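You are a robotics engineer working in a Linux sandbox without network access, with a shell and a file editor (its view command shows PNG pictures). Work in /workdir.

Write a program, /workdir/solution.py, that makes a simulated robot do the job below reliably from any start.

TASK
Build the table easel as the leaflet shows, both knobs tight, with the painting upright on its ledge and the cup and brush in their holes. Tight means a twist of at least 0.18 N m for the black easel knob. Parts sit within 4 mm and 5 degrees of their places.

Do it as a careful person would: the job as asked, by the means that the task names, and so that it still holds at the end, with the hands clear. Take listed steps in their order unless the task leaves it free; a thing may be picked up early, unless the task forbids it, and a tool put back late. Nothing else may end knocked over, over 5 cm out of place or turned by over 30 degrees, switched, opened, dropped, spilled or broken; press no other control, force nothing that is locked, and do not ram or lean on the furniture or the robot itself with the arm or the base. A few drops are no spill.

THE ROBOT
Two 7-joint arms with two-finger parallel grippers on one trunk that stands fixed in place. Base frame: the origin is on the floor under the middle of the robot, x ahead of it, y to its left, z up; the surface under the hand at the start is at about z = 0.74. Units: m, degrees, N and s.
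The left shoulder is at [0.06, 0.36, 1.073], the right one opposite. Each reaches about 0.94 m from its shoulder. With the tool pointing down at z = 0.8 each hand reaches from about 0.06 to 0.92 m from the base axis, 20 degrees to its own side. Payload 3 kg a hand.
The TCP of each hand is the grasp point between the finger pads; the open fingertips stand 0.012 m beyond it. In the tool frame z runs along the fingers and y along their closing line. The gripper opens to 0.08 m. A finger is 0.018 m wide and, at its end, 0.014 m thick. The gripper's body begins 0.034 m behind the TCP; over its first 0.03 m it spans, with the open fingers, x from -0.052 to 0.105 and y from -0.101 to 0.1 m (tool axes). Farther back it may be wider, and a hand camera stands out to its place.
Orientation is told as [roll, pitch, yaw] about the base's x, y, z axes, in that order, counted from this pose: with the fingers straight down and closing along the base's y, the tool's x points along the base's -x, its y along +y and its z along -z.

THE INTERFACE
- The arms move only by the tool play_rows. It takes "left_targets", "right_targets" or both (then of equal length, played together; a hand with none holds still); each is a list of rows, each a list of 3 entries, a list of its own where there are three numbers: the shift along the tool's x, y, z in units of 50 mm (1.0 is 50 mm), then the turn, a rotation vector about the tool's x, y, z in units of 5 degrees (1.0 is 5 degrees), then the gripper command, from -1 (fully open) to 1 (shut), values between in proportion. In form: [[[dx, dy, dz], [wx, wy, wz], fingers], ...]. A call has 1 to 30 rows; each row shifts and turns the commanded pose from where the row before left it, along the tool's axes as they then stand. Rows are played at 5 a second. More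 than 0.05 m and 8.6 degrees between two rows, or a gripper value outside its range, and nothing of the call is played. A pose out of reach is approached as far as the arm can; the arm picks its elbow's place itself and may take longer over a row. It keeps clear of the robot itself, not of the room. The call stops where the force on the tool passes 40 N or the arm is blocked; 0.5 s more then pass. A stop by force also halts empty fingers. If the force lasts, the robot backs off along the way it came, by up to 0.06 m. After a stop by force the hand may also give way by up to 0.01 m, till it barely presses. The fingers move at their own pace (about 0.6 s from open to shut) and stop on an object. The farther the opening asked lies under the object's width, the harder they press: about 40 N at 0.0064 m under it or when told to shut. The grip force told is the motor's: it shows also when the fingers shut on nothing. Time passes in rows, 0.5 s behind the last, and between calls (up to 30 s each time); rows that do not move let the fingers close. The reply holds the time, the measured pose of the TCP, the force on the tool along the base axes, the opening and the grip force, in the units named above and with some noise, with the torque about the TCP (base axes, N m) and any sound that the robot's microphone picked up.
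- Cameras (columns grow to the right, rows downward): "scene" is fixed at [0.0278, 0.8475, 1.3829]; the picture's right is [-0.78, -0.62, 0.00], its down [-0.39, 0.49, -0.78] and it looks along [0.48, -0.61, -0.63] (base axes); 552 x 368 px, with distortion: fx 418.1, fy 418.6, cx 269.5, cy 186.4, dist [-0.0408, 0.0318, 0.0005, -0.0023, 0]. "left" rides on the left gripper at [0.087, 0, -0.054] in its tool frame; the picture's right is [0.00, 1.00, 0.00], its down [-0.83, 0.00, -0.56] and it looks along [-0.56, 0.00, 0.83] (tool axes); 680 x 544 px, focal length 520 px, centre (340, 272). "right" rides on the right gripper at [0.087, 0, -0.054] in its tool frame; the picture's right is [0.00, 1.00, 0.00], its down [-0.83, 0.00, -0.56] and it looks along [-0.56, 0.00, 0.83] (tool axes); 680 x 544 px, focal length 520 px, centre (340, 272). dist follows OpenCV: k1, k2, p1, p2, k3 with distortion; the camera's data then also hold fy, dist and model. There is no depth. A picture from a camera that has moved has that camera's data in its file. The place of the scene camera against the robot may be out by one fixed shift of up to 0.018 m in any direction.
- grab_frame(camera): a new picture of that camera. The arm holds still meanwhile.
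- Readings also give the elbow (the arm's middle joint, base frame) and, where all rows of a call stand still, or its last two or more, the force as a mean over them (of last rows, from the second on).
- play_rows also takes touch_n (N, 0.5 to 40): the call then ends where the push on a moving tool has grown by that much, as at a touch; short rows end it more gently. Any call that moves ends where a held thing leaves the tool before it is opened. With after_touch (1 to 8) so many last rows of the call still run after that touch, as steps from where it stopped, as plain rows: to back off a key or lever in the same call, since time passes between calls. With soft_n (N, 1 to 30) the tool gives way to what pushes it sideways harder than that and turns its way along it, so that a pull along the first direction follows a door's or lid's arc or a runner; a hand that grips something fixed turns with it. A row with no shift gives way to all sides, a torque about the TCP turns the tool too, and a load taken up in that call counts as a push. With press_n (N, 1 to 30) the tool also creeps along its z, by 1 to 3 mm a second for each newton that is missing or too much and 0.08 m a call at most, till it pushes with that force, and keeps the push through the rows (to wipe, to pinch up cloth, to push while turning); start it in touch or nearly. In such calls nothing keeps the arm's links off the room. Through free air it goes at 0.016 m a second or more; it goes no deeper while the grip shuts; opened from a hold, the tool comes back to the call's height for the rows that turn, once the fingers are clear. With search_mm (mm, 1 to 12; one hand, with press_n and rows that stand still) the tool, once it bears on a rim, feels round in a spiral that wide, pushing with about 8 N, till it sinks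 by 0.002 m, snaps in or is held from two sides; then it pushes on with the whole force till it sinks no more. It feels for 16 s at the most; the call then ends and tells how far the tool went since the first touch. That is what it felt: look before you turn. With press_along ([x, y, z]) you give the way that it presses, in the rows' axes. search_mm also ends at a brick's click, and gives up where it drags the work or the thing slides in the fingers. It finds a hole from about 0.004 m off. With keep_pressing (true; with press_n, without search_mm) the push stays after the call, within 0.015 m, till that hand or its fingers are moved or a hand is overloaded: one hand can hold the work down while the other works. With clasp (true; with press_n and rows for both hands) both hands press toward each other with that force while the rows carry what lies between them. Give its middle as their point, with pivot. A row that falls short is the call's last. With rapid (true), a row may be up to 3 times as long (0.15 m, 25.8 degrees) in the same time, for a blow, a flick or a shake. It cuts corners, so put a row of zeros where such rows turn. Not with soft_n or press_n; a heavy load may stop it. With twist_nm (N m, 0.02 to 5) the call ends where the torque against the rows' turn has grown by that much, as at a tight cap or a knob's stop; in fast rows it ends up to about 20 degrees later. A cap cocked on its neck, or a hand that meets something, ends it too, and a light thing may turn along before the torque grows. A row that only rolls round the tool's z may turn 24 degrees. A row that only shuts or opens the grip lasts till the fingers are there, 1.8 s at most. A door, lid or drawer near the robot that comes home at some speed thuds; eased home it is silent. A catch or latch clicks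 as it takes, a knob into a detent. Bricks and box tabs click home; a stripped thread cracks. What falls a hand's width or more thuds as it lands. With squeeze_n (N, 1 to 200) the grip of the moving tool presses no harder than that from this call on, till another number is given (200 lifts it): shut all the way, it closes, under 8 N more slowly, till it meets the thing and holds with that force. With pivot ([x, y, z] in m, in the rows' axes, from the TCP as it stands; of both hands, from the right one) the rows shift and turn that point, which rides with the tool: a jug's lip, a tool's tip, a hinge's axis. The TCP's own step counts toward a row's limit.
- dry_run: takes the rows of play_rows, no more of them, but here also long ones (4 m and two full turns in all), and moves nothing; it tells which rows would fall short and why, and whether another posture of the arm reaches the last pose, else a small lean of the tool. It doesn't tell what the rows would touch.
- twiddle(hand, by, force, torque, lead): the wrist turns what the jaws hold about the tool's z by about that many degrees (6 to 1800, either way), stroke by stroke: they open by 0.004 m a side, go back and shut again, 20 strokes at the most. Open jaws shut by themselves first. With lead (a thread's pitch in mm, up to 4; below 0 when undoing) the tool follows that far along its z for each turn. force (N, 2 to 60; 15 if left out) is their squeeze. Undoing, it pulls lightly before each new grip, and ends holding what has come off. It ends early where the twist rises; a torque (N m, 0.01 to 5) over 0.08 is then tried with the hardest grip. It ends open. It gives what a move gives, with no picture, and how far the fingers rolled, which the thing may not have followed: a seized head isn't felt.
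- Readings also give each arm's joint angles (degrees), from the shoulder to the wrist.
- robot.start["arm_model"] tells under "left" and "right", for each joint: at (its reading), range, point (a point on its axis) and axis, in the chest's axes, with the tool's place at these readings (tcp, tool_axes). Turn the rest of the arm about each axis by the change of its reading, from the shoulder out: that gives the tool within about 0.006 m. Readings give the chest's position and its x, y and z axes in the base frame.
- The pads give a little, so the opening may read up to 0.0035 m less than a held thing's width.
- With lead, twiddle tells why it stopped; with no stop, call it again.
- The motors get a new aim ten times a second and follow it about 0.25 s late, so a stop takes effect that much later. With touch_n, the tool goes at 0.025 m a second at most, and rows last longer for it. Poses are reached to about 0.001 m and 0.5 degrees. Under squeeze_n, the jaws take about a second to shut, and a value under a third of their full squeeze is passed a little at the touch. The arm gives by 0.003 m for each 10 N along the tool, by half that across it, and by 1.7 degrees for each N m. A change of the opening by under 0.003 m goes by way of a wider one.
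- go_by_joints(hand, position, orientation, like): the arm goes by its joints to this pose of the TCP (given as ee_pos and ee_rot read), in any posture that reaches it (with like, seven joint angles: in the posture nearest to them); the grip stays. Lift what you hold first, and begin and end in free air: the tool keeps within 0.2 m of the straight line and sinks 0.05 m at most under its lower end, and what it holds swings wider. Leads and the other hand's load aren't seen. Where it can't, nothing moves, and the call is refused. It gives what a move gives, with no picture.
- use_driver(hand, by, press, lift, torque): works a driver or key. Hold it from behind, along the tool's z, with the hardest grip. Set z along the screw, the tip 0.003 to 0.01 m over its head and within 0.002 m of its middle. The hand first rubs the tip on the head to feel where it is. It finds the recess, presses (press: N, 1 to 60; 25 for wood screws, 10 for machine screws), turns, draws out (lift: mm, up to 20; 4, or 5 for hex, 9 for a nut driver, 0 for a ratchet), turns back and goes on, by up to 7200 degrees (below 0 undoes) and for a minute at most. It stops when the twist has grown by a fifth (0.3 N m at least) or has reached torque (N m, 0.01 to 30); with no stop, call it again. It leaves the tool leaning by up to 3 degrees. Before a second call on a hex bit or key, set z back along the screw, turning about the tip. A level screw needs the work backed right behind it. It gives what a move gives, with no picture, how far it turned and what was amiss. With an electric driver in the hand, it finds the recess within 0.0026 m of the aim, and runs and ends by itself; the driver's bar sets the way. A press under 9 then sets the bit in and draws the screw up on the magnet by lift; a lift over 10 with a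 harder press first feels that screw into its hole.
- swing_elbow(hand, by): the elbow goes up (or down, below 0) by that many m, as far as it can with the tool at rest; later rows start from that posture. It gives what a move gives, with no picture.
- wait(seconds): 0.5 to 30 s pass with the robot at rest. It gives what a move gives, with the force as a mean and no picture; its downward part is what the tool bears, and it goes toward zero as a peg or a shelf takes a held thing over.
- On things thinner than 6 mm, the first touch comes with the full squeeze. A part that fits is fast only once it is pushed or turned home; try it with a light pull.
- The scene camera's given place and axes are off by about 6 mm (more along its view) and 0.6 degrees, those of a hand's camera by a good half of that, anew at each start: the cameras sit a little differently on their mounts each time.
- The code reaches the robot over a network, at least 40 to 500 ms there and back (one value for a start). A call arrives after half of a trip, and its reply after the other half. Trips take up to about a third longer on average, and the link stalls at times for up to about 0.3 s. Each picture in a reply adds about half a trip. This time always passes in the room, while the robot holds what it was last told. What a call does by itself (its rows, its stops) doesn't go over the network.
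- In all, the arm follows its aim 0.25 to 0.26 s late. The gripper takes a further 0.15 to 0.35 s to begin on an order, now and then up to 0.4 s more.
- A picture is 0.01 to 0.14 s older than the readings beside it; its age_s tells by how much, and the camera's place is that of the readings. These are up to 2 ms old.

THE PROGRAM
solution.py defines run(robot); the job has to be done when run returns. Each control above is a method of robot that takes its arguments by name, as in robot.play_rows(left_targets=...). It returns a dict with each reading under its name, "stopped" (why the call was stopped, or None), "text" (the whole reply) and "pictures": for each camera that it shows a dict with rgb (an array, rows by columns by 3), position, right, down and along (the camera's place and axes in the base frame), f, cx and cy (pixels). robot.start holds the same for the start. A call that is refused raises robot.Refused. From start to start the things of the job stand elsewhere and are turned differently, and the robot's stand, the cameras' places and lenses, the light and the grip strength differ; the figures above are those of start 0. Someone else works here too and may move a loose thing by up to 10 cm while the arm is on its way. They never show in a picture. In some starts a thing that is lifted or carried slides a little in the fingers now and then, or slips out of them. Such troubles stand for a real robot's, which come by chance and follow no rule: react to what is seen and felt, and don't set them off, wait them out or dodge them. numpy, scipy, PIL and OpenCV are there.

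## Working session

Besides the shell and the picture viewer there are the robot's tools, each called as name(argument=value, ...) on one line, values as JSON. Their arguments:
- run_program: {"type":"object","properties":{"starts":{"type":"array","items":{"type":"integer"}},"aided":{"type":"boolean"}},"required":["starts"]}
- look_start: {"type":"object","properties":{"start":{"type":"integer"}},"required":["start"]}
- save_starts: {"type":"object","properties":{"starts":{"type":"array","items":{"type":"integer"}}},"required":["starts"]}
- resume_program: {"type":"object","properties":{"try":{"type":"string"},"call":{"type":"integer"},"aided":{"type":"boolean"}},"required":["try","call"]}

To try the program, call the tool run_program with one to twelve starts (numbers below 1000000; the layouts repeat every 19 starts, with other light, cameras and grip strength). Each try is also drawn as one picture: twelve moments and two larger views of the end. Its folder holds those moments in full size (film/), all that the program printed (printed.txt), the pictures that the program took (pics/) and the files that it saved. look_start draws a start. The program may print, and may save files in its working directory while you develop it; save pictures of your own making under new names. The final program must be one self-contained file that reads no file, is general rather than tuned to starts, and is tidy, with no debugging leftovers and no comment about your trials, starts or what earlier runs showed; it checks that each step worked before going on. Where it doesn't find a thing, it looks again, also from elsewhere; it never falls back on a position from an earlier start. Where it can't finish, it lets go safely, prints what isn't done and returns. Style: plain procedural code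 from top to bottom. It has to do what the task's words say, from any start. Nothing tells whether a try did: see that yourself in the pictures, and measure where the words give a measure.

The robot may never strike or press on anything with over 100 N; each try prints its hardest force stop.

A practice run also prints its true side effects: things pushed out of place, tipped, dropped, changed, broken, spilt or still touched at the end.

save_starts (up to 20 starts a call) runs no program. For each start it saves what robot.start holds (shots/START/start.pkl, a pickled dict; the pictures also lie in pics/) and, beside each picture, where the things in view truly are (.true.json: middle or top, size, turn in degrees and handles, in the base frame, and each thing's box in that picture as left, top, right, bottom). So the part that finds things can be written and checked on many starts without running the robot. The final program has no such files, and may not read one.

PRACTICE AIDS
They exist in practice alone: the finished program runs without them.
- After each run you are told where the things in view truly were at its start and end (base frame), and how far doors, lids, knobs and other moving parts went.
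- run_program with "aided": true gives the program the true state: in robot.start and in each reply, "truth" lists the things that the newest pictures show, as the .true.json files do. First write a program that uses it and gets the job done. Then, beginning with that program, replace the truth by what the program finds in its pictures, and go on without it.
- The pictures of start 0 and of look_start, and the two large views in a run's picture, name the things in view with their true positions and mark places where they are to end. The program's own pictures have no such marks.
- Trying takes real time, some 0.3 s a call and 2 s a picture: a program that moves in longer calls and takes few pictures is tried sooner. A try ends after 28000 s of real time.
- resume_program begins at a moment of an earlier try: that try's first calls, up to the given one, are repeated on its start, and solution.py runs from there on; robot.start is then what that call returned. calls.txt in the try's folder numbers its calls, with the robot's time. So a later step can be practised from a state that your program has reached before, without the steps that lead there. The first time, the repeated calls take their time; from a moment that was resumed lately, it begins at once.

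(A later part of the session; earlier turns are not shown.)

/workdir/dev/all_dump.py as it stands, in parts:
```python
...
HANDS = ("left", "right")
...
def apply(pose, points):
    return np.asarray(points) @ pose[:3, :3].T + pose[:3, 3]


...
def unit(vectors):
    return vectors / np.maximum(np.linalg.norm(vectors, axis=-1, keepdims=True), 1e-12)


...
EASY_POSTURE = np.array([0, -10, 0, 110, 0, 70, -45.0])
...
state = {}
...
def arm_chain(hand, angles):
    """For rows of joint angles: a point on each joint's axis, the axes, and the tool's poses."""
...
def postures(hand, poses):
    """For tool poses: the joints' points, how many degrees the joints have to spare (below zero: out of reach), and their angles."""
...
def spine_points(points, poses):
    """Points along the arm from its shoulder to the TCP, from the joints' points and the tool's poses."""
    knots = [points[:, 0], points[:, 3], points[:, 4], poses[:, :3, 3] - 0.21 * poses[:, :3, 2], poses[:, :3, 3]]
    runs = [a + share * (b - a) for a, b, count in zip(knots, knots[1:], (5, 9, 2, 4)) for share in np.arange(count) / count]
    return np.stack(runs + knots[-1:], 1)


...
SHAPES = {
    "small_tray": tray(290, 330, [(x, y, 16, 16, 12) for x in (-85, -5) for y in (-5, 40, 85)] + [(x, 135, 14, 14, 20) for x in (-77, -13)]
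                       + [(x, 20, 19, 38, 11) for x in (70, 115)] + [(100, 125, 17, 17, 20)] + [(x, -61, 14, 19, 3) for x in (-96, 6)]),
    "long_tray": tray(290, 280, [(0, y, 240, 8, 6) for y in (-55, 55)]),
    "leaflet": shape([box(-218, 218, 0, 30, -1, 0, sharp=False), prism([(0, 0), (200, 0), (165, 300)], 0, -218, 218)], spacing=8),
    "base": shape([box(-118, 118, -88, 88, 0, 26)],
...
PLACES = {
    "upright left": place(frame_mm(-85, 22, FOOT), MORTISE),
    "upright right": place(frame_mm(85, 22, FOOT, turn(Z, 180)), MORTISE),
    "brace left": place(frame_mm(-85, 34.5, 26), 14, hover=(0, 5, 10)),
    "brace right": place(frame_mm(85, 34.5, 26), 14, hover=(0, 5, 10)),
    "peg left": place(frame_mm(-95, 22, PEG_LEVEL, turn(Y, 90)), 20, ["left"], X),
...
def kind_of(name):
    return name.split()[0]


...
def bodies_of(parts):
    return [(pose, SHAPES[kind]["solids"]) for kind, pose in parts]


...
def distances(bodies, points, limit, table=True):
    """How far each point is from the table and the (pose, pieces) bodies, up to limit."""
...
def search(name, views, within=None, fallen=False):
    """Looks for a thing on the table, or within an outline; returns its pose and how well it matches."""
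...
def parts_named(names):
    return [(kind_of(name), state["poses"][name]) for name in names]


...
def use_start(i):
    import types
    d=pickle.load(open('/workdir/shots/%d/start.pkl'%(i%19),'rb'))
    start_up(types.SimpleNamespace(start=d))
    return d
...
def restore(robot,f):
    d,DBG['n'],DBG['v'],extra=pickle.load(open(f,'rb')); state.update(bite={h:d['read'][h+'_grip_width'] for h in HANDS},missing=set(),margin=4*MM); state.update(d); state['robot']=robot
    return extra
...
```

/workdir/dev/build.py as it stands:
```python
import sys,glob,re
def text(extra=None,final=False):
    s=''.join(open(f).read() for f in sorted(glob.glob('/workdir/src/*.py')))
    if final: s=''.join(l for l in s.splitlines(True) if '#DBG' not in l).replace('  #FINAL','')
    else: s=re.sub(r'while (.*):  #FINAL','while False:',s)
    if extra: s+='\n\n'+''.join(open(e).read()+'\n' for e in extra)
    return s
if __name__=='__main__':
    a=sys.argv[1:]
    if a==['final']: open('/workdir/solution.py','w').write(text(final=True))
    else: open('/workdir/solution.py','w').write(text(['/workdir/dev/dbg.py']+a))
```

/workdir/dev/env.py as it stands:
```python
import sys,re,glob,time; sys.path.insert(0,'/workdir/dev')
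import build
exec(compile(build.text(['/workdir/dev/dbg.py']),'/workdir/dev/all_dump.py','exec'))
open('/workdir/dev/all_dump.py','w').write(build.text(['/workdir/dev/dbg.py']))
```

```bash
cd /workdir/dev && export OMP_NUM_THREADS=1 OPENBLAS_NUM_THREADS=1 && grep -l "leant on" ../runs/04*/texts.txt; grep -h "leant on" ../runs/*/texts.txt | sed -E 's/, up to.*//' | sort | uniq -c; cat > t_a.py <<'E'
from env import *
import os
for f in sorted(glob.glob('/workdir/runs/0[34]*/texts.txt')):
    T=open(f).read().split('## ')
    cs=sorted(glob.glob(os.path.dirname(f)+'/c*.pkl'))
    for t in T:
        m=re.search(r'the (left|right) (.*) leant on (.*)',t)
        if not m or not cs: continue
        n=int(t.split('\n')[0]); hand=m[1]
        c=[c for c in cs if int(c[-8:-4])<=n]
        if not c: continue
        restore(None,c[-1]); state['held']={}
        q=np.array(eval(re.search(hand+r'_joint angles: (.*)',t)[1]))
        pts,axes,tl=arm_chain(hand,q[None]); sp=spine_points(pts,tl)[0]
        pp,_,qq=postures(hand,tl); sp2=spine_points(pp,tl)[0]
        best=min((distances(bodies_of(parts_named([nm])),sp[5:17],0.2,False).min(),nm) for nm in state['poses'])
        B=bodies_of(parts_named([best[1]]))
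        d=distances(B,sp[5:17],0.2,False); k=d.argmin()+5
        skin=apply(state['poses'][best[1]],SHAPES[kind_of(best[1])]['skin']); c=skin[np.linalg.norm(skin-sp[k],axis=1).argmin()]
        z=axes[0,4]; y=axes[0,5]; x=np.cross(y,z)
        print(f[14:-10],n,m[0],best[1],'real %.0f at %d pred %.0f'%(d.min()*1e3,k,distances(B,sp2[5:17],0.2,False).min()*1e3),'in link5',((c-pts[0,4])@np.array([x,y,z]).T*1e3).round(),q.round(),qq[0].round())
print(pts[0],axes[0])
E
python3 t_a.py
```

```text
../runs/041_start10/texts.txt
../runs/044_start29/texts.txt
../runs/045_start43/texts.txt
../runs/045_start47/texts.txt
../runs/045_start48/texts.txt
     58 the left forearm leant on something
      5 the right forearm leant on something
041_start10 541 the left forearm leant on something, up to 12 N upright left real 84 at 11 pred 84 in link5 [-131.  -65.  116.] [ 40.  51.  -4.  89. -32.  23.  64.] [ 38.  51.  -2.  89. -36.  24.  66.]
044_start29 353 the left forearm leant on something, up to 5 N upright left real 69 at 12 pred 69 in link5 [-110.  -17.   66.] [ 26.  44.  11. 104. -14.  33.  76.] [ 27.  44.  10. 105. -12.  33.  75.]
044_start29 429 the right forearm leant on something, up to 53 N upright right real 94 at 13 pred 77 in link5 [45. 97. 25.] [  8.  36.  24. 114. -25.  34. 109.] [ 22.  34.  10. 115. -11.  32. 100.]
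044_start29 430 the right forearm leant on something, up to 12 N upright right real 94 at 13 pred 77 in link5 [45. 97. 24.] [  8.  36.  24. 114. -25.  34. 109.] [ 22.  34.  10. 115. -11.  32. 100.]
044_start29 432 the right forearm leant on something, up to 12 N base real 200 at 5 pred 200 in link5 [ 677.  448. -189.] [-15. -28. -27. 124. -12.  81. -37.] [-23. -26. -21. 124.  -9.  81. -40.]
044_start29 660 the left forearm leant on something, up to 35 N upright right real 91 at 13 pred 100 in link5 [ -27. -106.  -16.] [ 41.  41.  -2. 100. -17.  53. -39.] [ 32.  41.   8. 100. -25.  54. -35.]
044_start29 661 the left forearm leant on something, up to 40 N upright right real 92 at 13 pred 101 in link5 [ -27. -107.  -15.] [ 41.  41.  -2. 100. -17.  52. -39.] [ 32.  41.   7. 100. -25.  54. -35.]
044_start29 662 the left forearm leant on something, up to 45 N upright right real 90 at 13 pred 98 in link5 [ -28. -105.  -15.] [ 41.  41.  -2. 100. -18.  52. -39.] [ 33.  41.   7.  99. -25.  54. -34.]
044_start29 663 the left forearm leant on something, up to 28 N upright right real 92 at 13 pred 101 in link5 [ -17. -104.   -9.] [ 41.  42.  -2. 100. -18.  52. -39.] [ 33.  42.   7. 100. -25.  54. -34.]
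044_start29 664 the left forearm leant on something, up to 16 N upright right real 92 at 13 pred 101 in link5 [ -17. -104.   -9.] [ 41.  42.  -2. 100. -18.  52. -38.] [ 33.  42.   7. 100. -25.  54. -34.]
044_start29 665 the left forearm leant on something, up to 16 N upright right real 91 at 13 pred 100 in link5 [ -17. -103.   -9.] [ 41.  42.  -2. 100. -18.  52. -38.] [ 33.  42.   7. 100. -25.  54. -34.]
044_start29 666 the left forearm leant on something, up to 16 N upright right real 91 at 13 pred 100 in link5 [ -18. -103.   -8.] [ 41.  42.  -2. 100. -18.  52. -38.] [ 33.  42.   7. 100. -25.  54. -34.]
044_start29 667 the left forearm leant on something, up to 16 N upright right real 94 at 14 pred 100 in link5 [ -41. -109.  -35.] [ 41.  38.  -2. 101. -18.  56. -39.] [ 32.  38.   8. 101. -25.  57. -35.]
044_start29 756 the left forearm leant on something, up to 11 N upright left real 85 at 12 pred 85 in link5 [-112.   31.   44.] [ 42.  40.  -4. 108.   5.  33. -56.] [ 27.  40.  11. 107. -12.  33. -45.]
044_start29 757 the left forearm leant on something, up to 19 N upright left real 80 at 12 pred 80 in link5 [-110.   30.   48.] [ 41.  40.  -4. 107.   6.  32. -56.] [ 27.  41.  10. 107. -12.  33. -45.]
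044_start29 758 the left forearm leant on something, up to 29 N upright left real 80 at 12 pred 80 in link5 [-109.   32.   48.] [ 42.  40.  -4. 107.   5.  32. -56.] [ 27.  41.  10. 107. -12.  33. -45.]
044_start29 759 the left forearm leant on something, up to 32 N upright left real 80 at 12 pred 80 in link5 [-109.   32.   48.] [ 42.  40.  -4. 108.   5.  32. -56.] [ 27.  41.  10. 107. -13.  33. -44.]
044_start29 760 the left forearm leant on something, up to 34 N upright left real 79 at 12 pred 79 in link5 [-109.   31.   48.] [ 42.  40.  -4. 107.   5.  32. -56.] [ 27.  41.  10. 107. -13.  33. -44.]
044_start29 761 the left forearm leant on something, up to 30 N upright left real 79 at 12 pred 79 in link5 [-109.   31.   49.] [ 42.  40.  -4. 107.   5.  33. -56.] [ 27.  41.  10. 107. -12.  33. -45.]
044_start29 762 the left forearm leant on something, up to 19 N upright left real 87 at 13 pred 87 in link5 [-125.   31.   25.] [ 42.  36.  -4. 109.   4.  36. -56.] [ 26.  36.  12. 109. -12.  37. -45.]
045_start43 879 the left forearm leant on something, up to 9 N upright right real 101 at 14 pred 144 in link5 [-46. -91.  -7.] [-125.  -53.  126.  117.   63.   47.  -36.] [  0.  33.   1. 122.   1.  26.   3.]
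045_start43 880 the left forearm leant on something, up to 40 N upright right real 101 at 14 pred 145 in link5 [-36. -94.  -8.] [-126.  -54.  128.  116.   65.   46.  -37.] [ -0.  34.   1. 122.   2.  25.   2.]
045_start43 881 the left forearm leant on something, up to 12 N upright right real 100 at 14 pred 142 in link5 [-43. -90.  -6.] [-125.  -53.  127.  117.   64.   47.  -36.] [  0.  33.   1. 122.   1.  26.   3.]
045_start43 882 the left forearm leant on something, up to 9 N upright right real 100 at 14 pred 142 in link5 [-43. -90.  -5.] [-125.  -54.  127.  117.   64.   47.  -36.] [  0.  33.   1. 122.   1.  26.   3.]
045_start43 883 the left forearm leant on something, up to 9 N upright right real 102 at 14 pred 146 in link5 [ -54. -104.  -22.] [-122.  -50.  122.  119.   60.   50.  -34.] [  0.  28.   1. 123.   1.  30.   3.]
045_start47 398 the left forearm leant on something, up to 23 N upright left real 109 at 14 pred 117 in link5 [ -15. -104.  -29.] [ 19.  36. -19. 117.  13.  57. -11.] [ -0.  34.  -0. 118.  -1.  56.  -1.]
045_start47 399 the left forearm leant on something, up to 22 N upright left real 111 at 14 pred 119 in link5 [ -13. -107.  -29.] [ 19.  36. -19. 118.  13.  57. -11.] [ -0.  34.  -1. 118.  -1.  56.  -1.]
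045_start47 400 the left forearm leant on something, up to 15 N upright left real 111 at 14 pred 119 in link5 [ -13. -107.  -29.] [ 19.  36. -19. 118.  13.  57. -11.] [ -0.  34.  -1. 118.  -1.  56.  -1.]
045_start47 401 the left forearm leant on something, up to 14 N upright left real 111 at 14 pred 119 in link5 [ -13. -107.  -29.] [ 19.  36. -19. 118.  13.  57. -11.] [ -0.  34.  -1. 118.  -1.  56.  -1.]
045_start47 402 the left forearm leant on something, up to 13 N upright left real 112 at 14 pred 120 in link5 [ -14. -108.  -29.] [ 19.  36. -19. 118.  13.  57. -11.] [ -0.  34.  -1. 118.  -1.  56.  -1.]
045_start47 403 the left forearm leant on something, up to 9 N upright left real 111 at 14 pred 120 in link5 [ -13. -107.  -29.] [ 19.  36. -19. 118.  13.  57. -11.] [ -0.  34.  -1. 118.  -1.  56.  -1.]
045_start47 404 the left forearm leant on something, up to 8 N upright left real 112 at 14 pred 120 in link5 [ -13. -107.  -30.] [ 19.  36. -19. 118.  13.  57. -11.] [ -0.  34.  -1. 118.  -1.  56.  -1.]
045_start47 405 the left forearm leant on something, up to 6 N upright left real 111 at 15 pred 117 in link5 [ -16. -116.  -53.] [ 20.  31. -20. 119.  11.  61.  -9.] [ -0.  29.  -0. 119.  -1.  60.  -1.]
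045_start47 842 the left forearm leant on something, up to 19 N upright left real 108 at 14 pred 124 in link5 [-49. -98. -16.] [ 12.  39. -13. 111.  17.  31. -64.] [ -1.  38.  -0. 112.   1.  30. -53.]
045_start47 843 the left forearm leant on something, up to 19 N upright left real 107 at 14 pred 123 in link5 [-43. -98.  -7.] [ 12.  40. -13. 111.  17.  30. -64.] [ -1.  39.  -0. 111.   1.  29. -53.]
045_start47 844 the left forearm leant on something, up to 17 N upright left real 105 at 14 pred 121 in link5 [-39. -97.  -9.] [ 12.  40. -13. 112.  17.  30. -64.] [ -1.  39.  -0. 112.   1.  29. -53.]
045_start47 845 the left forearm leant on something, up to 16 N upright left real 105 at 14 pred 121 in link5 [-39. -97.  -9.] [ 12.  40. -13. 112.  17.  30. -64.] [ -1.  39.  -0. 112.   1.  29. -53.]
045_start47 846 the left forearm leant on something, up to 16 N upright left real 105 at 14 pred 120 in link5 [-40. -96.  -9.] [ 12.  40. -13. 112.  17.  30. -64.] [ -1.  39.  -0. 112.   1.  29. -53.]
045_start47 847 the left forearm leant on something, up to 15 N upright left real 105 at 14 pred 120 in link5 [-40. -96. -10.] [ 12.  40. -13. 112.  17.  30. -64.] [ -1.  39.  -0. 112.   1.  29. -53.]
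045_start47 848 the left forearm leant on something, up to 11 N upright left real 105 at 14 pred 120 in link5 [-40. -96. -10.] [ 12.  40. -13. 112.  17.  30. -63.] [ -1.  39.  -0. 112.   1.  29. -53.]
045_start47 849 the left forearm leant on something, up to 9 N upright left real 104 at 14 pred 120 in link5 [-40. -95. -11.] [ 12.  40. -13. 112.  17.  31. -64.] [ -1.  39.   0. 112.   1.  29. -53.]
045_start47 850 the left forearm leant on something, up to 8 N upright left real 105 at 14 pred 119 in link5 [ -41. -105.  -32.] [ 14.  35. -14. 113.  15.  34. -62.] [ -0.  34.  -0. 113.   1.  33. -53.]
045_start48 817 the left forearm leant on something, up to 44 N upright right real 93 at 13 pred 102 in link5 [ -25. -108.  -18.] [ 41.  40.  -2. 100. -17.  52. -38.] [ 32.  41.   8. 100. -25.  54. -34.]
045_start48 818 the left forearm leant on something, up to 5 N upright right real 101 at 14 pred 102 in link5 [ -59. -117.  -51.] [ 41.  35.  -2. 101. -17.  56. -40.] [ 31.  36.   9. 101. -24.  58. -35.]
045_start48 846 the left forearm leant on something, up to 26 N upright right real 69 at 13 pred 105 in link5 [-31. -84.   3.] [ 64.  45. -28. 102.   6.  50. -53.] [ 32.  41.   7. 101. -26.  53. -34.]
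045_start48 847 the left forearm leant on something, up to 44 N upright right real 67 at 13 pred 103 in link5 [-32. -81.   5.] [ 64.  45. -27. 101.   6.  49. -52.] [ 33.  42.   7. 100. -26.  53. -34.]
045_start48 848 the left forearm leant on something, up to 35 N upright right real 67 at 13 pred 103 in link5 [-31. -82.   4.] [ 64.  45. -27. 101.   5.  49. -53.] [ 33.  42.   7. 100. -26.  53. -34.]
045_start48 849 the left forearm leant on something, up to 46 N upright right real 68 at 13 pred 103 in link5 [-30. -82.   5.] [ 64.  45. -27. 101.   5.  49. -52.] [ 33.  42.   7. 100. -26.  53. -34.]
045_start48 850 the left forearm leant on something, up to 32 N upright right real 68 at 13 pred 103 in link5 [-30. -83.   4.] [ 63.  45. -27. 101.   5.  49. -53.] [ 32.  41.   7. 100. -26.  53. -34.]
045_start48 851 the left forearm leant on something, up to 47 N upright right real 67 at 13 pred 102 in link5 [-31. -81.   4.] [ 63.  45. -27. 101.   5.  50. -52.] [ 33.  42.   7. 100. -26.  53. -33.]
045_start48 852 the left forearm leant on something, up to 27 N upright right real 68 at 13 pred 103 in link5 [-30. -82.   4.] [ 63.  45. -26. 101.   5.  49. -52.] [ 32.  42.   7. 100. -26.  53. -34.]
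045_start48 853 the left forearm leant on something, up to 29 N upright right real 67 at 13 pred 102 in link5 [-30. -81.   3.] [ 63.  45. -27. 101.   5.  49. -52.] [ 33.  41.   7. 100. -26.  53. -34.]
045_start48 854 the left forearm leant on something, up to 23 N upright right real 77 at 14 pred 101 in link5 [-48. -92. -22.] [ 64.  41. -28. 103.   3.  53. -52.] [ 32.  37.   8. 102. -25.  56. -35.]
045_start48 912 the right forearm leant on something, up to 19 N upright right real 75 at 14 pred 90 in link5 [17. 89. 50.] [ 61.  27. -32. 127.  -6.  41. -54.] [ 21.  23.   8. 126. -31.  46. -37.]
045_start48 913 the right forearm leant on something, up to 6 N upright right real 75 at 14 pred 90 in link5 [17. 89. 50.] [ 61.  27. -32. 127.  -6.  41. -54.] [ 21.  23.   8. 126. -31.  46. -37.]
045_start48 963 the left forearm leant on something, up to 7 N upright left real 83 at 12 pred 83 in link5 [-113.   14.   47.] [ 36.  40.   2. 107.  -2.  33. -51.] [ 27.  41.  10. 107. -12.  33. -45.]
045_start48 964 the left forearm leant on something, up to 14 N upright left real 80 at 12 pred 80 in link5 [-113.   14.   51.] [ 36.  41.   2. 106.  -2.  32. -51.] [ 27.  41.  10. 106. -13.  33. -45.]
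045_start48 965 the left forearm leant on something, up to 21 N upright left real 80 at 12 pred 79 in link5 [-110.   14.   49.] [ 36.  40.   2. 107.  -2.  32. -51.] [ 27.  41.  10. 107. -13.  32. -44.]
045_start48 966 the left forearm leant on something, up to 24 N upright left real 80 at 12 pred 79 in link5 [-109.   14.   48.] [ 36.  40.   2. 108.  -2.  31. -51.] [ 27.  41.  10. 107. -13.  32. -44.]
045_start48 967 the left forearm leant on something, up to 26 N upright left real 78 at 12 pred 78 in link5 [-108.   14.   49.] [ 36.  40.   2. 108.  -2.  31. -51.] [ 27.  41.  10. 107. -13.  32. -44.]
045_start48 968 the left forearm leant on something, up to 25 N upright left real 79 at 12 pred 78 in link5 [-108.   15.   49.] [ 36.  40.   2. 108.  -2.  31. -51.] [ 27.  41.  10. 107. -13.  32. -44.]
045_start48 969 the left forearm leant on something, up to 22 N upright left real 78 at 12 pred 78 in link5 [-107.   15.   49.] [ 36.  40.   2. 108.  -2.  31. -51.] [ 27.  41.  10. 108. -13.  32. -44.]
045_start48 970 the left forearm leant on something, up to 14 N upright left real 84 at 13 pred 84 in link5 [-123.   16.   25.] [ 36.  36.   2. 109.  -2.  34. -51.] [ 26.  36.  12. 109. -12.  35. -45.]
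[[ 0.06  0.36  1.07]
 [ 0.06  0.36  1.07]
 [ 0.21  0.25  1.33]
 [ 0.26  0.21  1.28]
 [ 0.49  0.03  1.01]
 [ 0.49  0.03  1.01]
 [ 0.56 -0.02  0.91]] [[ 0.    0.   -1.  ]
 [ 0.58  0.81  0.  ]
 [-0.48  0.34 -0.81]
 [ 0.61  0.79 -0.02]
 [-0.44  0.36  0.82]
 [ 0.64  0.77  0.  ]
 [-0.    0.    1.  ]]
```

```bash
cd /workdir/dev && export OMP_NUM_THREADS=1 OPENBLAS_NUM_THREADS=1 && cat > t_arm.py <<'E'
from env import *
import os
def bulge(hand,q,sgn):
    pts,axes,tl=arm_chain(hand,q)
    back=unit(pts[:,3]-pts[:,4]); z=axes[:,4]*np.sign((axes[:,4]*back).sum(1))[:,None]
    return np.stack([pts[:,4]+sgn*axes[:,5]*a+z*b for a,b in ((.075,0),(.06,.07),(.035,.14))],1),pts,tl
use_start(0)
for h in HANDS: print(h,arm_chain(h,EASY_POSTURE[None])[1][0].round(2).tolist())
R=[]
for f in sorted(glob.glob('/workdir/runs/04[45]*/texts.txt')):
    T=open(f).read().split('## ')[1:]
    cs=sorted(glob.glob(os.path.dirname(f)+'/c*.pkl')); cn=np.array([int(c[-8:-4]) for c in cs])
    if not cs: continue
    groups={}
    for t in T:
        n=int(t.split('\n')[0]); k=np.searchsorted(cn,n,'right')-1
        if k<0: continue
        for hand in HANDS:
            m=re.search(hand+r'_joint angles: (.*)',t)
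            if m:
                g=groups.setdefault((k,hand),[]); q=eval(m[1])
                if not g or np.abs(np.array(g[-1][1])-q).max()>0.5 or 'leant' in t: g.append((n,q,(hand+' forearm leant') in t))
    for (k,hand),g in groups.items():
        restore(None,cs[k]); state['held']={}
        B=bodies_of(parts_named([n for n in state['poses'] if n in PLACES or n in ('leaflet','painting','brush')]))
        q=np.array([x[1] for x in g]); b1,pts,tl=bulge(hand,q,1); b2=bulge(hand,q,-1)[0]
        pp,_,qq=postures(hand,tl); n1=bulge(hand,qq,1)[0]; n2=bulge(hand,qq,-1)[0]
        D=lambda p:distances(B,p,0.3,False).min(1)*1e3
        for r in zip(g,D(b1),D(b2),D(n1),D(n2),D(spine_points(pts,tl)[:,5:17]),pts[:,3]-pp[:,3],np.linalg.norm(b1-n1,axis=2).max(1)*1e3): R.append((f[14:-10],hand,*r))
pickle.dump(R,open('/tmp/R.pkl','wb'))
for hand in HANDS:
    S=[r for r in R if r[1]==hand]
    print(hand,len(S),'elbow err pct',np.percentile([np.linalg.norm(r[8])*1e3 for r in S],[50,75,90,97,99]).round(),'bulge err',np.percentile([r[9] for r in S],[50,75,90,97,99]).round())
    for j,nm in ((3,'+y'),(4,'-y'),(7,'spine')):
        print('  free',nm,sorted([(round(r[j]),r[0][-2:],r[2][0]) for r in S if not r[2][2]])[:8])
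    seen=set()
    for r in S:
        if r[2][2] and (r[0],r[2][0]//10) not in seen: seen.add((r[0],r[2][0]//10)); print('  touch',r[0],r[2][0],'+y %.0f -y %.0f nominal %.0f %.0f spine %.0f'%r[3:8],(r[8]*1e3).round())
E
time python3 t_arm.py
```

```text
left [[0.0, 0.0, -1.0], [-0.0, 1.0, 0.0], [0.17, 0.0, -0.98], [-0.0, 1.0, 0.0], [-0.98, -0.0, 0.17], [-0.0, 1.0, 0.0], [-0.17, -0.0, 0.98]]
right [[0.0, 0.0, 1.0], [-0.0, 1.0, 0.0], [-0.17, -0.0, 0.98], [-0.0, 1.0, 0.0], [0.98, 0.0, -0.17], [-0.0, 1.0, -0.0], [0.17, 0.0, -0.98]]
left 5699 elbow err pct [ 29.  64. 132. 219. 280.] bulge err [ 18.  39.  79. 130. 163.]
  free +y [(29, '42', 414), (29, '44', 453), (30, '44', 455), (31, '44', 452), (32, '42', 413), (33, '48', 132), (34, '48', 131), (37, '31', 403)]
  free -y [(36, '47', 397), (41, '29', 354), (47, '48', 842), (48, '24', 935), (49, '24', 934), (49, '47', 838), (50, '29', 351), (50, '29', 357)]
  free spine [(32, '24', 934), (32, '24', 935), (40, '43', 330), (47, '43', 329), (50, '45', 414), (51, '30', 120), (52, '24', 938), (52, '30', 119)]
  touch 044_start29 353 +y 118 -y 44 nominal 116 43 spine 69 [ 3.  4. -1.]
  touch 044_start29 660 +y 122 -y 35 nominal 129 38 spine 91 [-17. -20.   1.]
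  touch 044_start29 756 +y 84 -y 30 nominal 106 47 spine 85 [-28. -37.   2.]
  touch 044_start29 760 +y 84 -y 29 nominal 107 46 spine 79 [-29. -38.   2.]
  touch 045_start43 879 +y 129 -y 35 nominal 222 95 spine 101 [ -23. -191.  -71.]
  touch 045_start43 880 +y 132 -y 38 nominal 222 92 spine 101 [ -24. -191.  -70.]
  touch 045_start47 398 +y 155 -y 35 nominal 178 53 spine 109 [ -1. -56.  -6.]
  touch 045_start47 400 +y 157 -y 38 nominal 180 56 spine 111 [ -1. -56.  -6.]
  touch 045_start47 842 +y 149 -y 40 nominal 169 50 spine 108 [ -0. -43.  -3.]
  touch 045_start47 850 +y 165 -y 50 nominal 169 50 spine 105 [ -0. -41.  -3.]
  touch 045_start48 817 +y 120 -y 35 nominal 128 38 spine 93 [-17. -21.   1.]
  touch 045_start48 846 +y 108 -y 23 nominal 127 35 spine 69 [-67. -78. -12.]
  touch 045_start48 850 +y 106 -y 23 nominal 127 33 spine 68 [-66. -76. -11.]
  touch 045_start48 963 +y 94 -y 38 nominal 107 48 spine 83 [-16. -22.   2.]
  touch 045_start48 970 +y 107 -y 50 nominal 107 50 spine 84 [-16. -21.   2.]
right 4340 elbow err pct [ 37.  78. 138. 210. 268.] bulge err [ 23.  50.  88. 129. 164.]
  free +y [(40, '48', 499), (44, '48', 498), (46, '34', 553), (47, '48', 496), (48, '48', 502), (49, '29', 638), (51, '42', 312), (52, '29', 640)]
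  free -y [(31, '24', 729), (32, '24', 728), (34, '24', 313), (35, '24', 312), (36, '22', 516), (37, '22', 517), (39, '24', 307), (39, '24', 308)]
  free spine [(64, '37', 221), (66, '34', 637), (67, '24', 312), (67, '24', 313), (67, '37', 218), (68, '24', 308), (68, '34', 642), (68, '34', 643)]
  touch 044_start29 429 +y 46 -y 126 nominal 46 135 spine 94 [ 21. -35.  -8.]
  touch 044_start29 430 +y 46 -y 126 nominal 46 135 spine 94 [ 21. -35.  -8.]
  touch 045_start48 912 +y 54 -y 139 nominal 66 153 spine 75 [-47.  77.  -7.]
real	0m13.603s
user	0m12.301s
sys	0m0.888s
```

```bash
cd /workdir; wc -l src/*.py; cat src/10_geometry.py src/15_hand.py
```

```text
   164 src/10_geometry.py
    78 src/15_hand.py
    75 src/20_kit.py
   203 src/30_fit.py
    66 src/32_colour.py
   105 src/35_room.py
   235 src/40_motion.py
   145 src/50_find.py
   310 src/60_plan.py
   241 src/70_see.py
   390 src/80_work.py
   174 src/90_run.py
  2186 total
"""Builds the table easel: finds the parts with the hand cameras, then follows the leaflet step by step."""
import itertools

import cv2
import numpy as np
from scipy.spatial import ConvexHull
from scipy.spatial.transform import Rotation

MM = 0.001
X, Y, Z = np.eye(3)
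HANDS = ("left", "right")


# ---------------------------------------------------------------- frames

def turn(axis, degrees):
    return Rotation.from_rotvec(np.asarray(axis, float) * np.radians(degrees)).as_matrix()


def frame(position=(0, 0, 0), rotation=None):
    pose = np.eye(4)
    pose[:3, 3] = position
    if rotation is not None:
        pose[:3, :3] = rotation
    return pose


def frame_mm(x, y, z, rotation=None):
    return frame(np.array([x, y, z]) * MM, rotation)


def inverse(pose):
    return frame(-pose[:3, :3].T @ pose[:3, 3], pose[:3, :3].T)


def apply(pose, points):
    return np.asarray(points) @ pose[:3, :3].T + pose[:3, 3]


def shifted(pose, by):
    return frame(pose[:3, 3] + by, pose[:3, :3])


def unit(vectors):
    return vectors / np.maximum(np.linalg.norm(vectors, axis=-1, keepdims=True), 1e-12)


def turn_between(first, second):
    """Rotation vector (base axes, radians) that takes the first pose's axes to the second's."""
    return Rotation.from_matrix(second[:3, :3] @ first[:3, :3].T).as_rotvec()


def gap(first, second):
    """Distance (m) and angle (degrees) between two poses."""
    return np.linalg.norm(first[:3, 3] - second[:3, 3]), np.degrees(np.linalg.norm(turn_between(first, second)))


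def small_move(step):
    return frame(step[:3], Rotation.from_rotvec(step[3:]).as_matrix())


def align(source, target):
    """The shortest rotation that takes one direction to another."""
    axis = np.cross(source, target)
    return turn(unit(axis), np.degrees(np.arctan2(np.linalg.norm(axis), source @ target)))


def yaw_of(direction):
    return np.degrees(np.arctan2(direction[1], direction[0]))


def wrap(degrees):
    return (degrees + 180) % 360 - 180


# ---------------------------------------------------------------- shapes (given in mm, kept in m)

def solid(corners, edges=None):
    corners = np.asarray(corners, float) * MM
    planes = np.unique(ConvexHull(corners).equations.round(7) + 0.0, axis=0)
    middle = (corners.min(0) + corners.max(0)) / 2
    return {"planes": planes, "corners": corners, "middle": middle,
            "radius": np.linalg.norm(corners - middle, axis=1).max(),
            "edges": [(corners[a], corners[b]) for a, b in edges or []]}


def prism(outline, axis, low, high, sharp=True):
    """A convex outline in the two other axes, drawn out along one axis."""
    n = len(outline)
    corners = [np.insert(np.array(point, float), axis, level) for level in (low, high) for point in outline]
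    edges = [(i + k, (i + 1) % n + k) for i in range(n) for k in (0, n)] + [(i, i + n) for i in range(n)]
    return solid(corners, edges if sharp else None)


def box(x0, x1, y0, y1, z0, z1, sharp=True):
    return prism([(x0, y0), (x1, y0), (x1, y1), (x0, y1)], 2, z0, z1, sharp)


def circle(radius, count):
    angles = np.arange(count) * 2 * np.pi / count
    return radius * np.column_stack([np.cos(angles), np.sin(angles)])


def cylinder(radius, z0, z1, x=0.0):
    return prism(circle(radius, 12) + (x, 0), 2, z0, z1, sharp=False)


def rectangle(x, y, z, width, depth):
    corners = [np.array([x + a * width / 2, y + b * depth / 2, z]) * MM for a, b in ((-1, -1), (1, -1), (1, 1), (-1, 1))]
    return [(corners[i], corners[(i + 1) % 4]) for i in range(4)]


def depth_in(piece, points):
    """Signed distance of points from a convex piece; negative inside."""
    return (points @ piece["planes"][:, :3].T + piece["planes"][:, 3]).max(-1)


def along_line(start, end, spacing):
    count = max(1, int(round(np.linalg.norm(end - start) / spacing)))
    return start + ((np.arange(count) + 0.5) / count)[:, None] * (end - start)


def skin_of(piece, spacing):
    """Points that cover the surface of a convex piece."""
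    corners = piece["corners"]
    points = []
    for a, b, c in corners[ConvexHull(corners).simplices]:
        count = int(max(np.linalg.norm(b - a), np.linalg.norm(c - a), np.linalg.norm(c - b)) / spacing * 2) + 1
        i, j = np.nonzero(np.add.outer(np.arange(count + 1), np.arange(count + 1)) <= count)
        points.append(a + np.outer(i / count, b - a) + np.outer(j / count, c - a))
    points = np.vstack([corners] + points)
    first = np.unique(np.round(points / spacing).astype(int), axis=0, return_index=True)[1]
    return points[np.union1d(first, np.arange(len(corners)))]


def shape(solids, lines=(), rings=(), rods=(), spacing=2.0):
    """A part's model: convex pieces, and points on the edges that a camera can see.

    rings are (centre, axis, radius); rods are (z0, z1, radius0, radius1, x) along the part's z.
    """
    spacing *= MM
    points, tangents = [np.zeros((0, 3))], [np.zeros((0, 3))]
    for start, end in [edge for piece in solids for edge in piece["edges"]]:
        run, tangent = along_line(start, end, spacing), unit(end - start)
        around = circle(0.2 * MM, 16) @ turn(Z, 7)[:2, :2] @ align(Z, tangent)[:, :2].T if tangent[2] > -0.99 else \
            circle(0.2 * MM, 16) @ turn(Z, 7)[:2, :2] @ np.eye(3)[:2]
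        filled = np.min([depth_in(piece, run[:, None] + around) for piece in solids], axis=0) < 0
        run = run[~np.isin(filled.sum(1), (8, 16))]
        points.append(run)
        tangents.append(np.tile(tangent, (len(run), 1)))
    for start, end in lines:
        points.append(along_line(start, end, min(spacing, 2 * MM)))
        tangents.append(np.tile(unit(end - start), (len(points[-1]), 1)))
    for centre, axis, radius in rings:
        spokes = circle(1, max(12, int(2 * np.pi * radius / 1.5))) @ align(Z, axis)[:, :2].T
        points.append((np.array(centre) + radius * spokes) * MM)
        tangents.append(np.cross(axis, spokes))
    flanks = [along_line(np.array([x, 0, z0, r0]) * MM, np.array([x, 0, z1, r1]) * MM, 1.5 * MM) for z0, z1, r0, r1, x in rods]
    corners = np.vstack([piece["corners"] for piece in solids])
    return {"solids": solids, "points": np.vstack(points), "tangents": np.vstack(tangents),
            "flanks": np.vstack([np.zeros((0, 4))] + flanks), "corners": corners,
            "middle": (corners.min(0) + corners.max(0)) / 2,
            "skin": np.vstack([skin_of(piece, 6 * MM) for piece in solids])}



# ---------------------------------------------------------------- the robot's own shape (tool frame) and reach

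DOWN = np.diag([-1.0, 1.0, -1.0])
FINGER = [box(-9, 9, 0, 14, -14, 12), prism([(1, -14), (14, -14), (26, -30), (26, -36), (1, -36)], 0, -10.5, 10.5)]
PALM = [prism([(-20, -34), (20, -34), (31, -75), (31, -105), (-31, -105), (-31, -75)], 1, -102, 102),
        box(-52, -20, -16, 16, -90, -45),
        prism([(28, -98), (80, -60), (99, -50), (112, -72), (95, -90), (28, -114)], 1, -17, 17),
        cylinder(46, -215, -105)]
FINGER_SKIN = np.vstack([skin_of(piece, 5 * MM) for piece in FINGER])
PALM_SKIN = np.vstack([skin_of(piece, 9 * MM) for piece in PALM])
LINK = [cylinder(65, -40, 400)]
LINK_RADIUS = 0.062
ARM_SPACING = np.r_[0.205, 0.195, [0.18] * 19]
EASY_POSTURE = np.array([0, -10, 0, 110, 0, 70, -45.0])
COMFORT = [(-110, -75, -70, 34, -100, 0, -360), (110, 100, 70, 170, 100, 180, 360)]

state = {}


def finger_poses(width):
    return [frame(rotation=turn(Z, angle)) @ frame((0, width / 2, 0)) for angle in (0, 180)]


def arm_chain(hand, angles):
    """For rows of joint angles: a point on each joint's axis, the axes, and the tool's poses."""
    model = state["arm"][hand]
    rotation, shift = np.tile(np.eye(3), (len(angles), 1, 1)), np.zeros((len(angles), 3))
    points, axes = [], []
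    for joint in range(7):
        points.append(rotation @ model["point"][joint] + shift)
        axes.append(rotation @ model["axis"][joint])
        step = Rotation.from_rotvec(axes[-1] * np.radians(angles[:, joint] - model["at"][joint])[:, None]).as_matrix()
        rotation, shift = step @ rotation, np.einsum("nij,nj->ni", step, shift - points[-1]) + points[-1]
    poses = np.tile(np.eye(4), (len(angles), 1, 1))
    poses[:, :3, :3], poses[:, :3, 3] = rotation, shift
    return np.stack(points, 1), np.stack(axes, 1), poses @ model["tool"]


def wrist_roll(hand, poses):
    """The tool's spin about the vertical, counted within the wrist's range, and the last joint's angle for it."""
    quaternion = Rotation.from_matrix(poses[..., :3, :3] @ DOWN).as_quat()
    spin = np.degrees(2 * np.arctan2(quaternion[..., 2], quaternion[..., 3]))
    bearing = yaw_of((poses[..., :3, 3] - state["arm"][hand]["point"][0]).T)
    side = 1 if hand == "left" else -1
    roll = wrap(side * (spin - bearing) - EASY_POSTURE[6]) + EASY_POSTURE[6]
    return bearing + side * roll, roll


def postures(hand, poses):
    """For tool poses: the joints' points, how many degrees the joints have to spare (below zero: out of reach), and their angles."""
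    low, high = state["arm"][hand]["range"].T
    angles = np.tile(EASY_POSTURE, (len(poses), 1))
    angles[:, 6] = wrist_roll(hand, poses)[1]
    for round_number in range(24):
        points, axes, tools = arm_chain(hand, angles)
        twist = Rotation.from_matrix(poses[:, :3, :3] @ tools[:, :3, :3].transpose(0, 2, 1)).as_rotvec()
        miss = np.hstack([poses[:, :3, 3] - tools[:, :3, 3], 0.3 * twist])
        rates = np.concatenate([np.cross(axes, tools[:, None, :3, 3] - points), 0.3 * axes], axis=2)
        pull = np.radians(EASY_POSTURE - angles) * (1, 1, 1, 1, 1, 1, 0) * (0.3 if round_number < 16 else 0)
        wanted = miss - np.einsum("njk,nj->nk", rates, pull)
        normal = rates.transpose(0, 2, 1) @ rates + 4e-4 * np.eye(6)
        change = pull + (rates @ np.linalg.solve(normal, wanted[..., None]))[..., 0]
        angles = angles + np.degrees(change / np.maximum(1, np.abs(change).max(1, keepdims=True) / 0.35))
    spare = np.minimum(angles - np.maximum(low, COMFORT[0]), np.minimum(high, COMFORT[1]) - angles).min(1)
    return points, np.where(np.linalg.norm(miss, axis=1) < MM, spare, -90), angles


def spine_points(points, poses):
    """Points along the arm from its shoulder to the TCP, from the joints' points and the tool's poses."""
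    knots = [points[:, 0], points[:, 3], points[:, 4], poses[:, :3, 3] - 0.21 * poses[:, :3, 2], poses[:, :3, 3]]
    runs = [a + share * (b - a) for a, b, count in zip(knots, knots[1:], (5, 9, 2, 4)) for share in np.arange(count) / count]
    return np.stack(runs + knots[-1:], 1)


def parked(hand):
    return frame((0.34, 0.68 if hand == "left" else -0.68, 1.2), DOWN)
```

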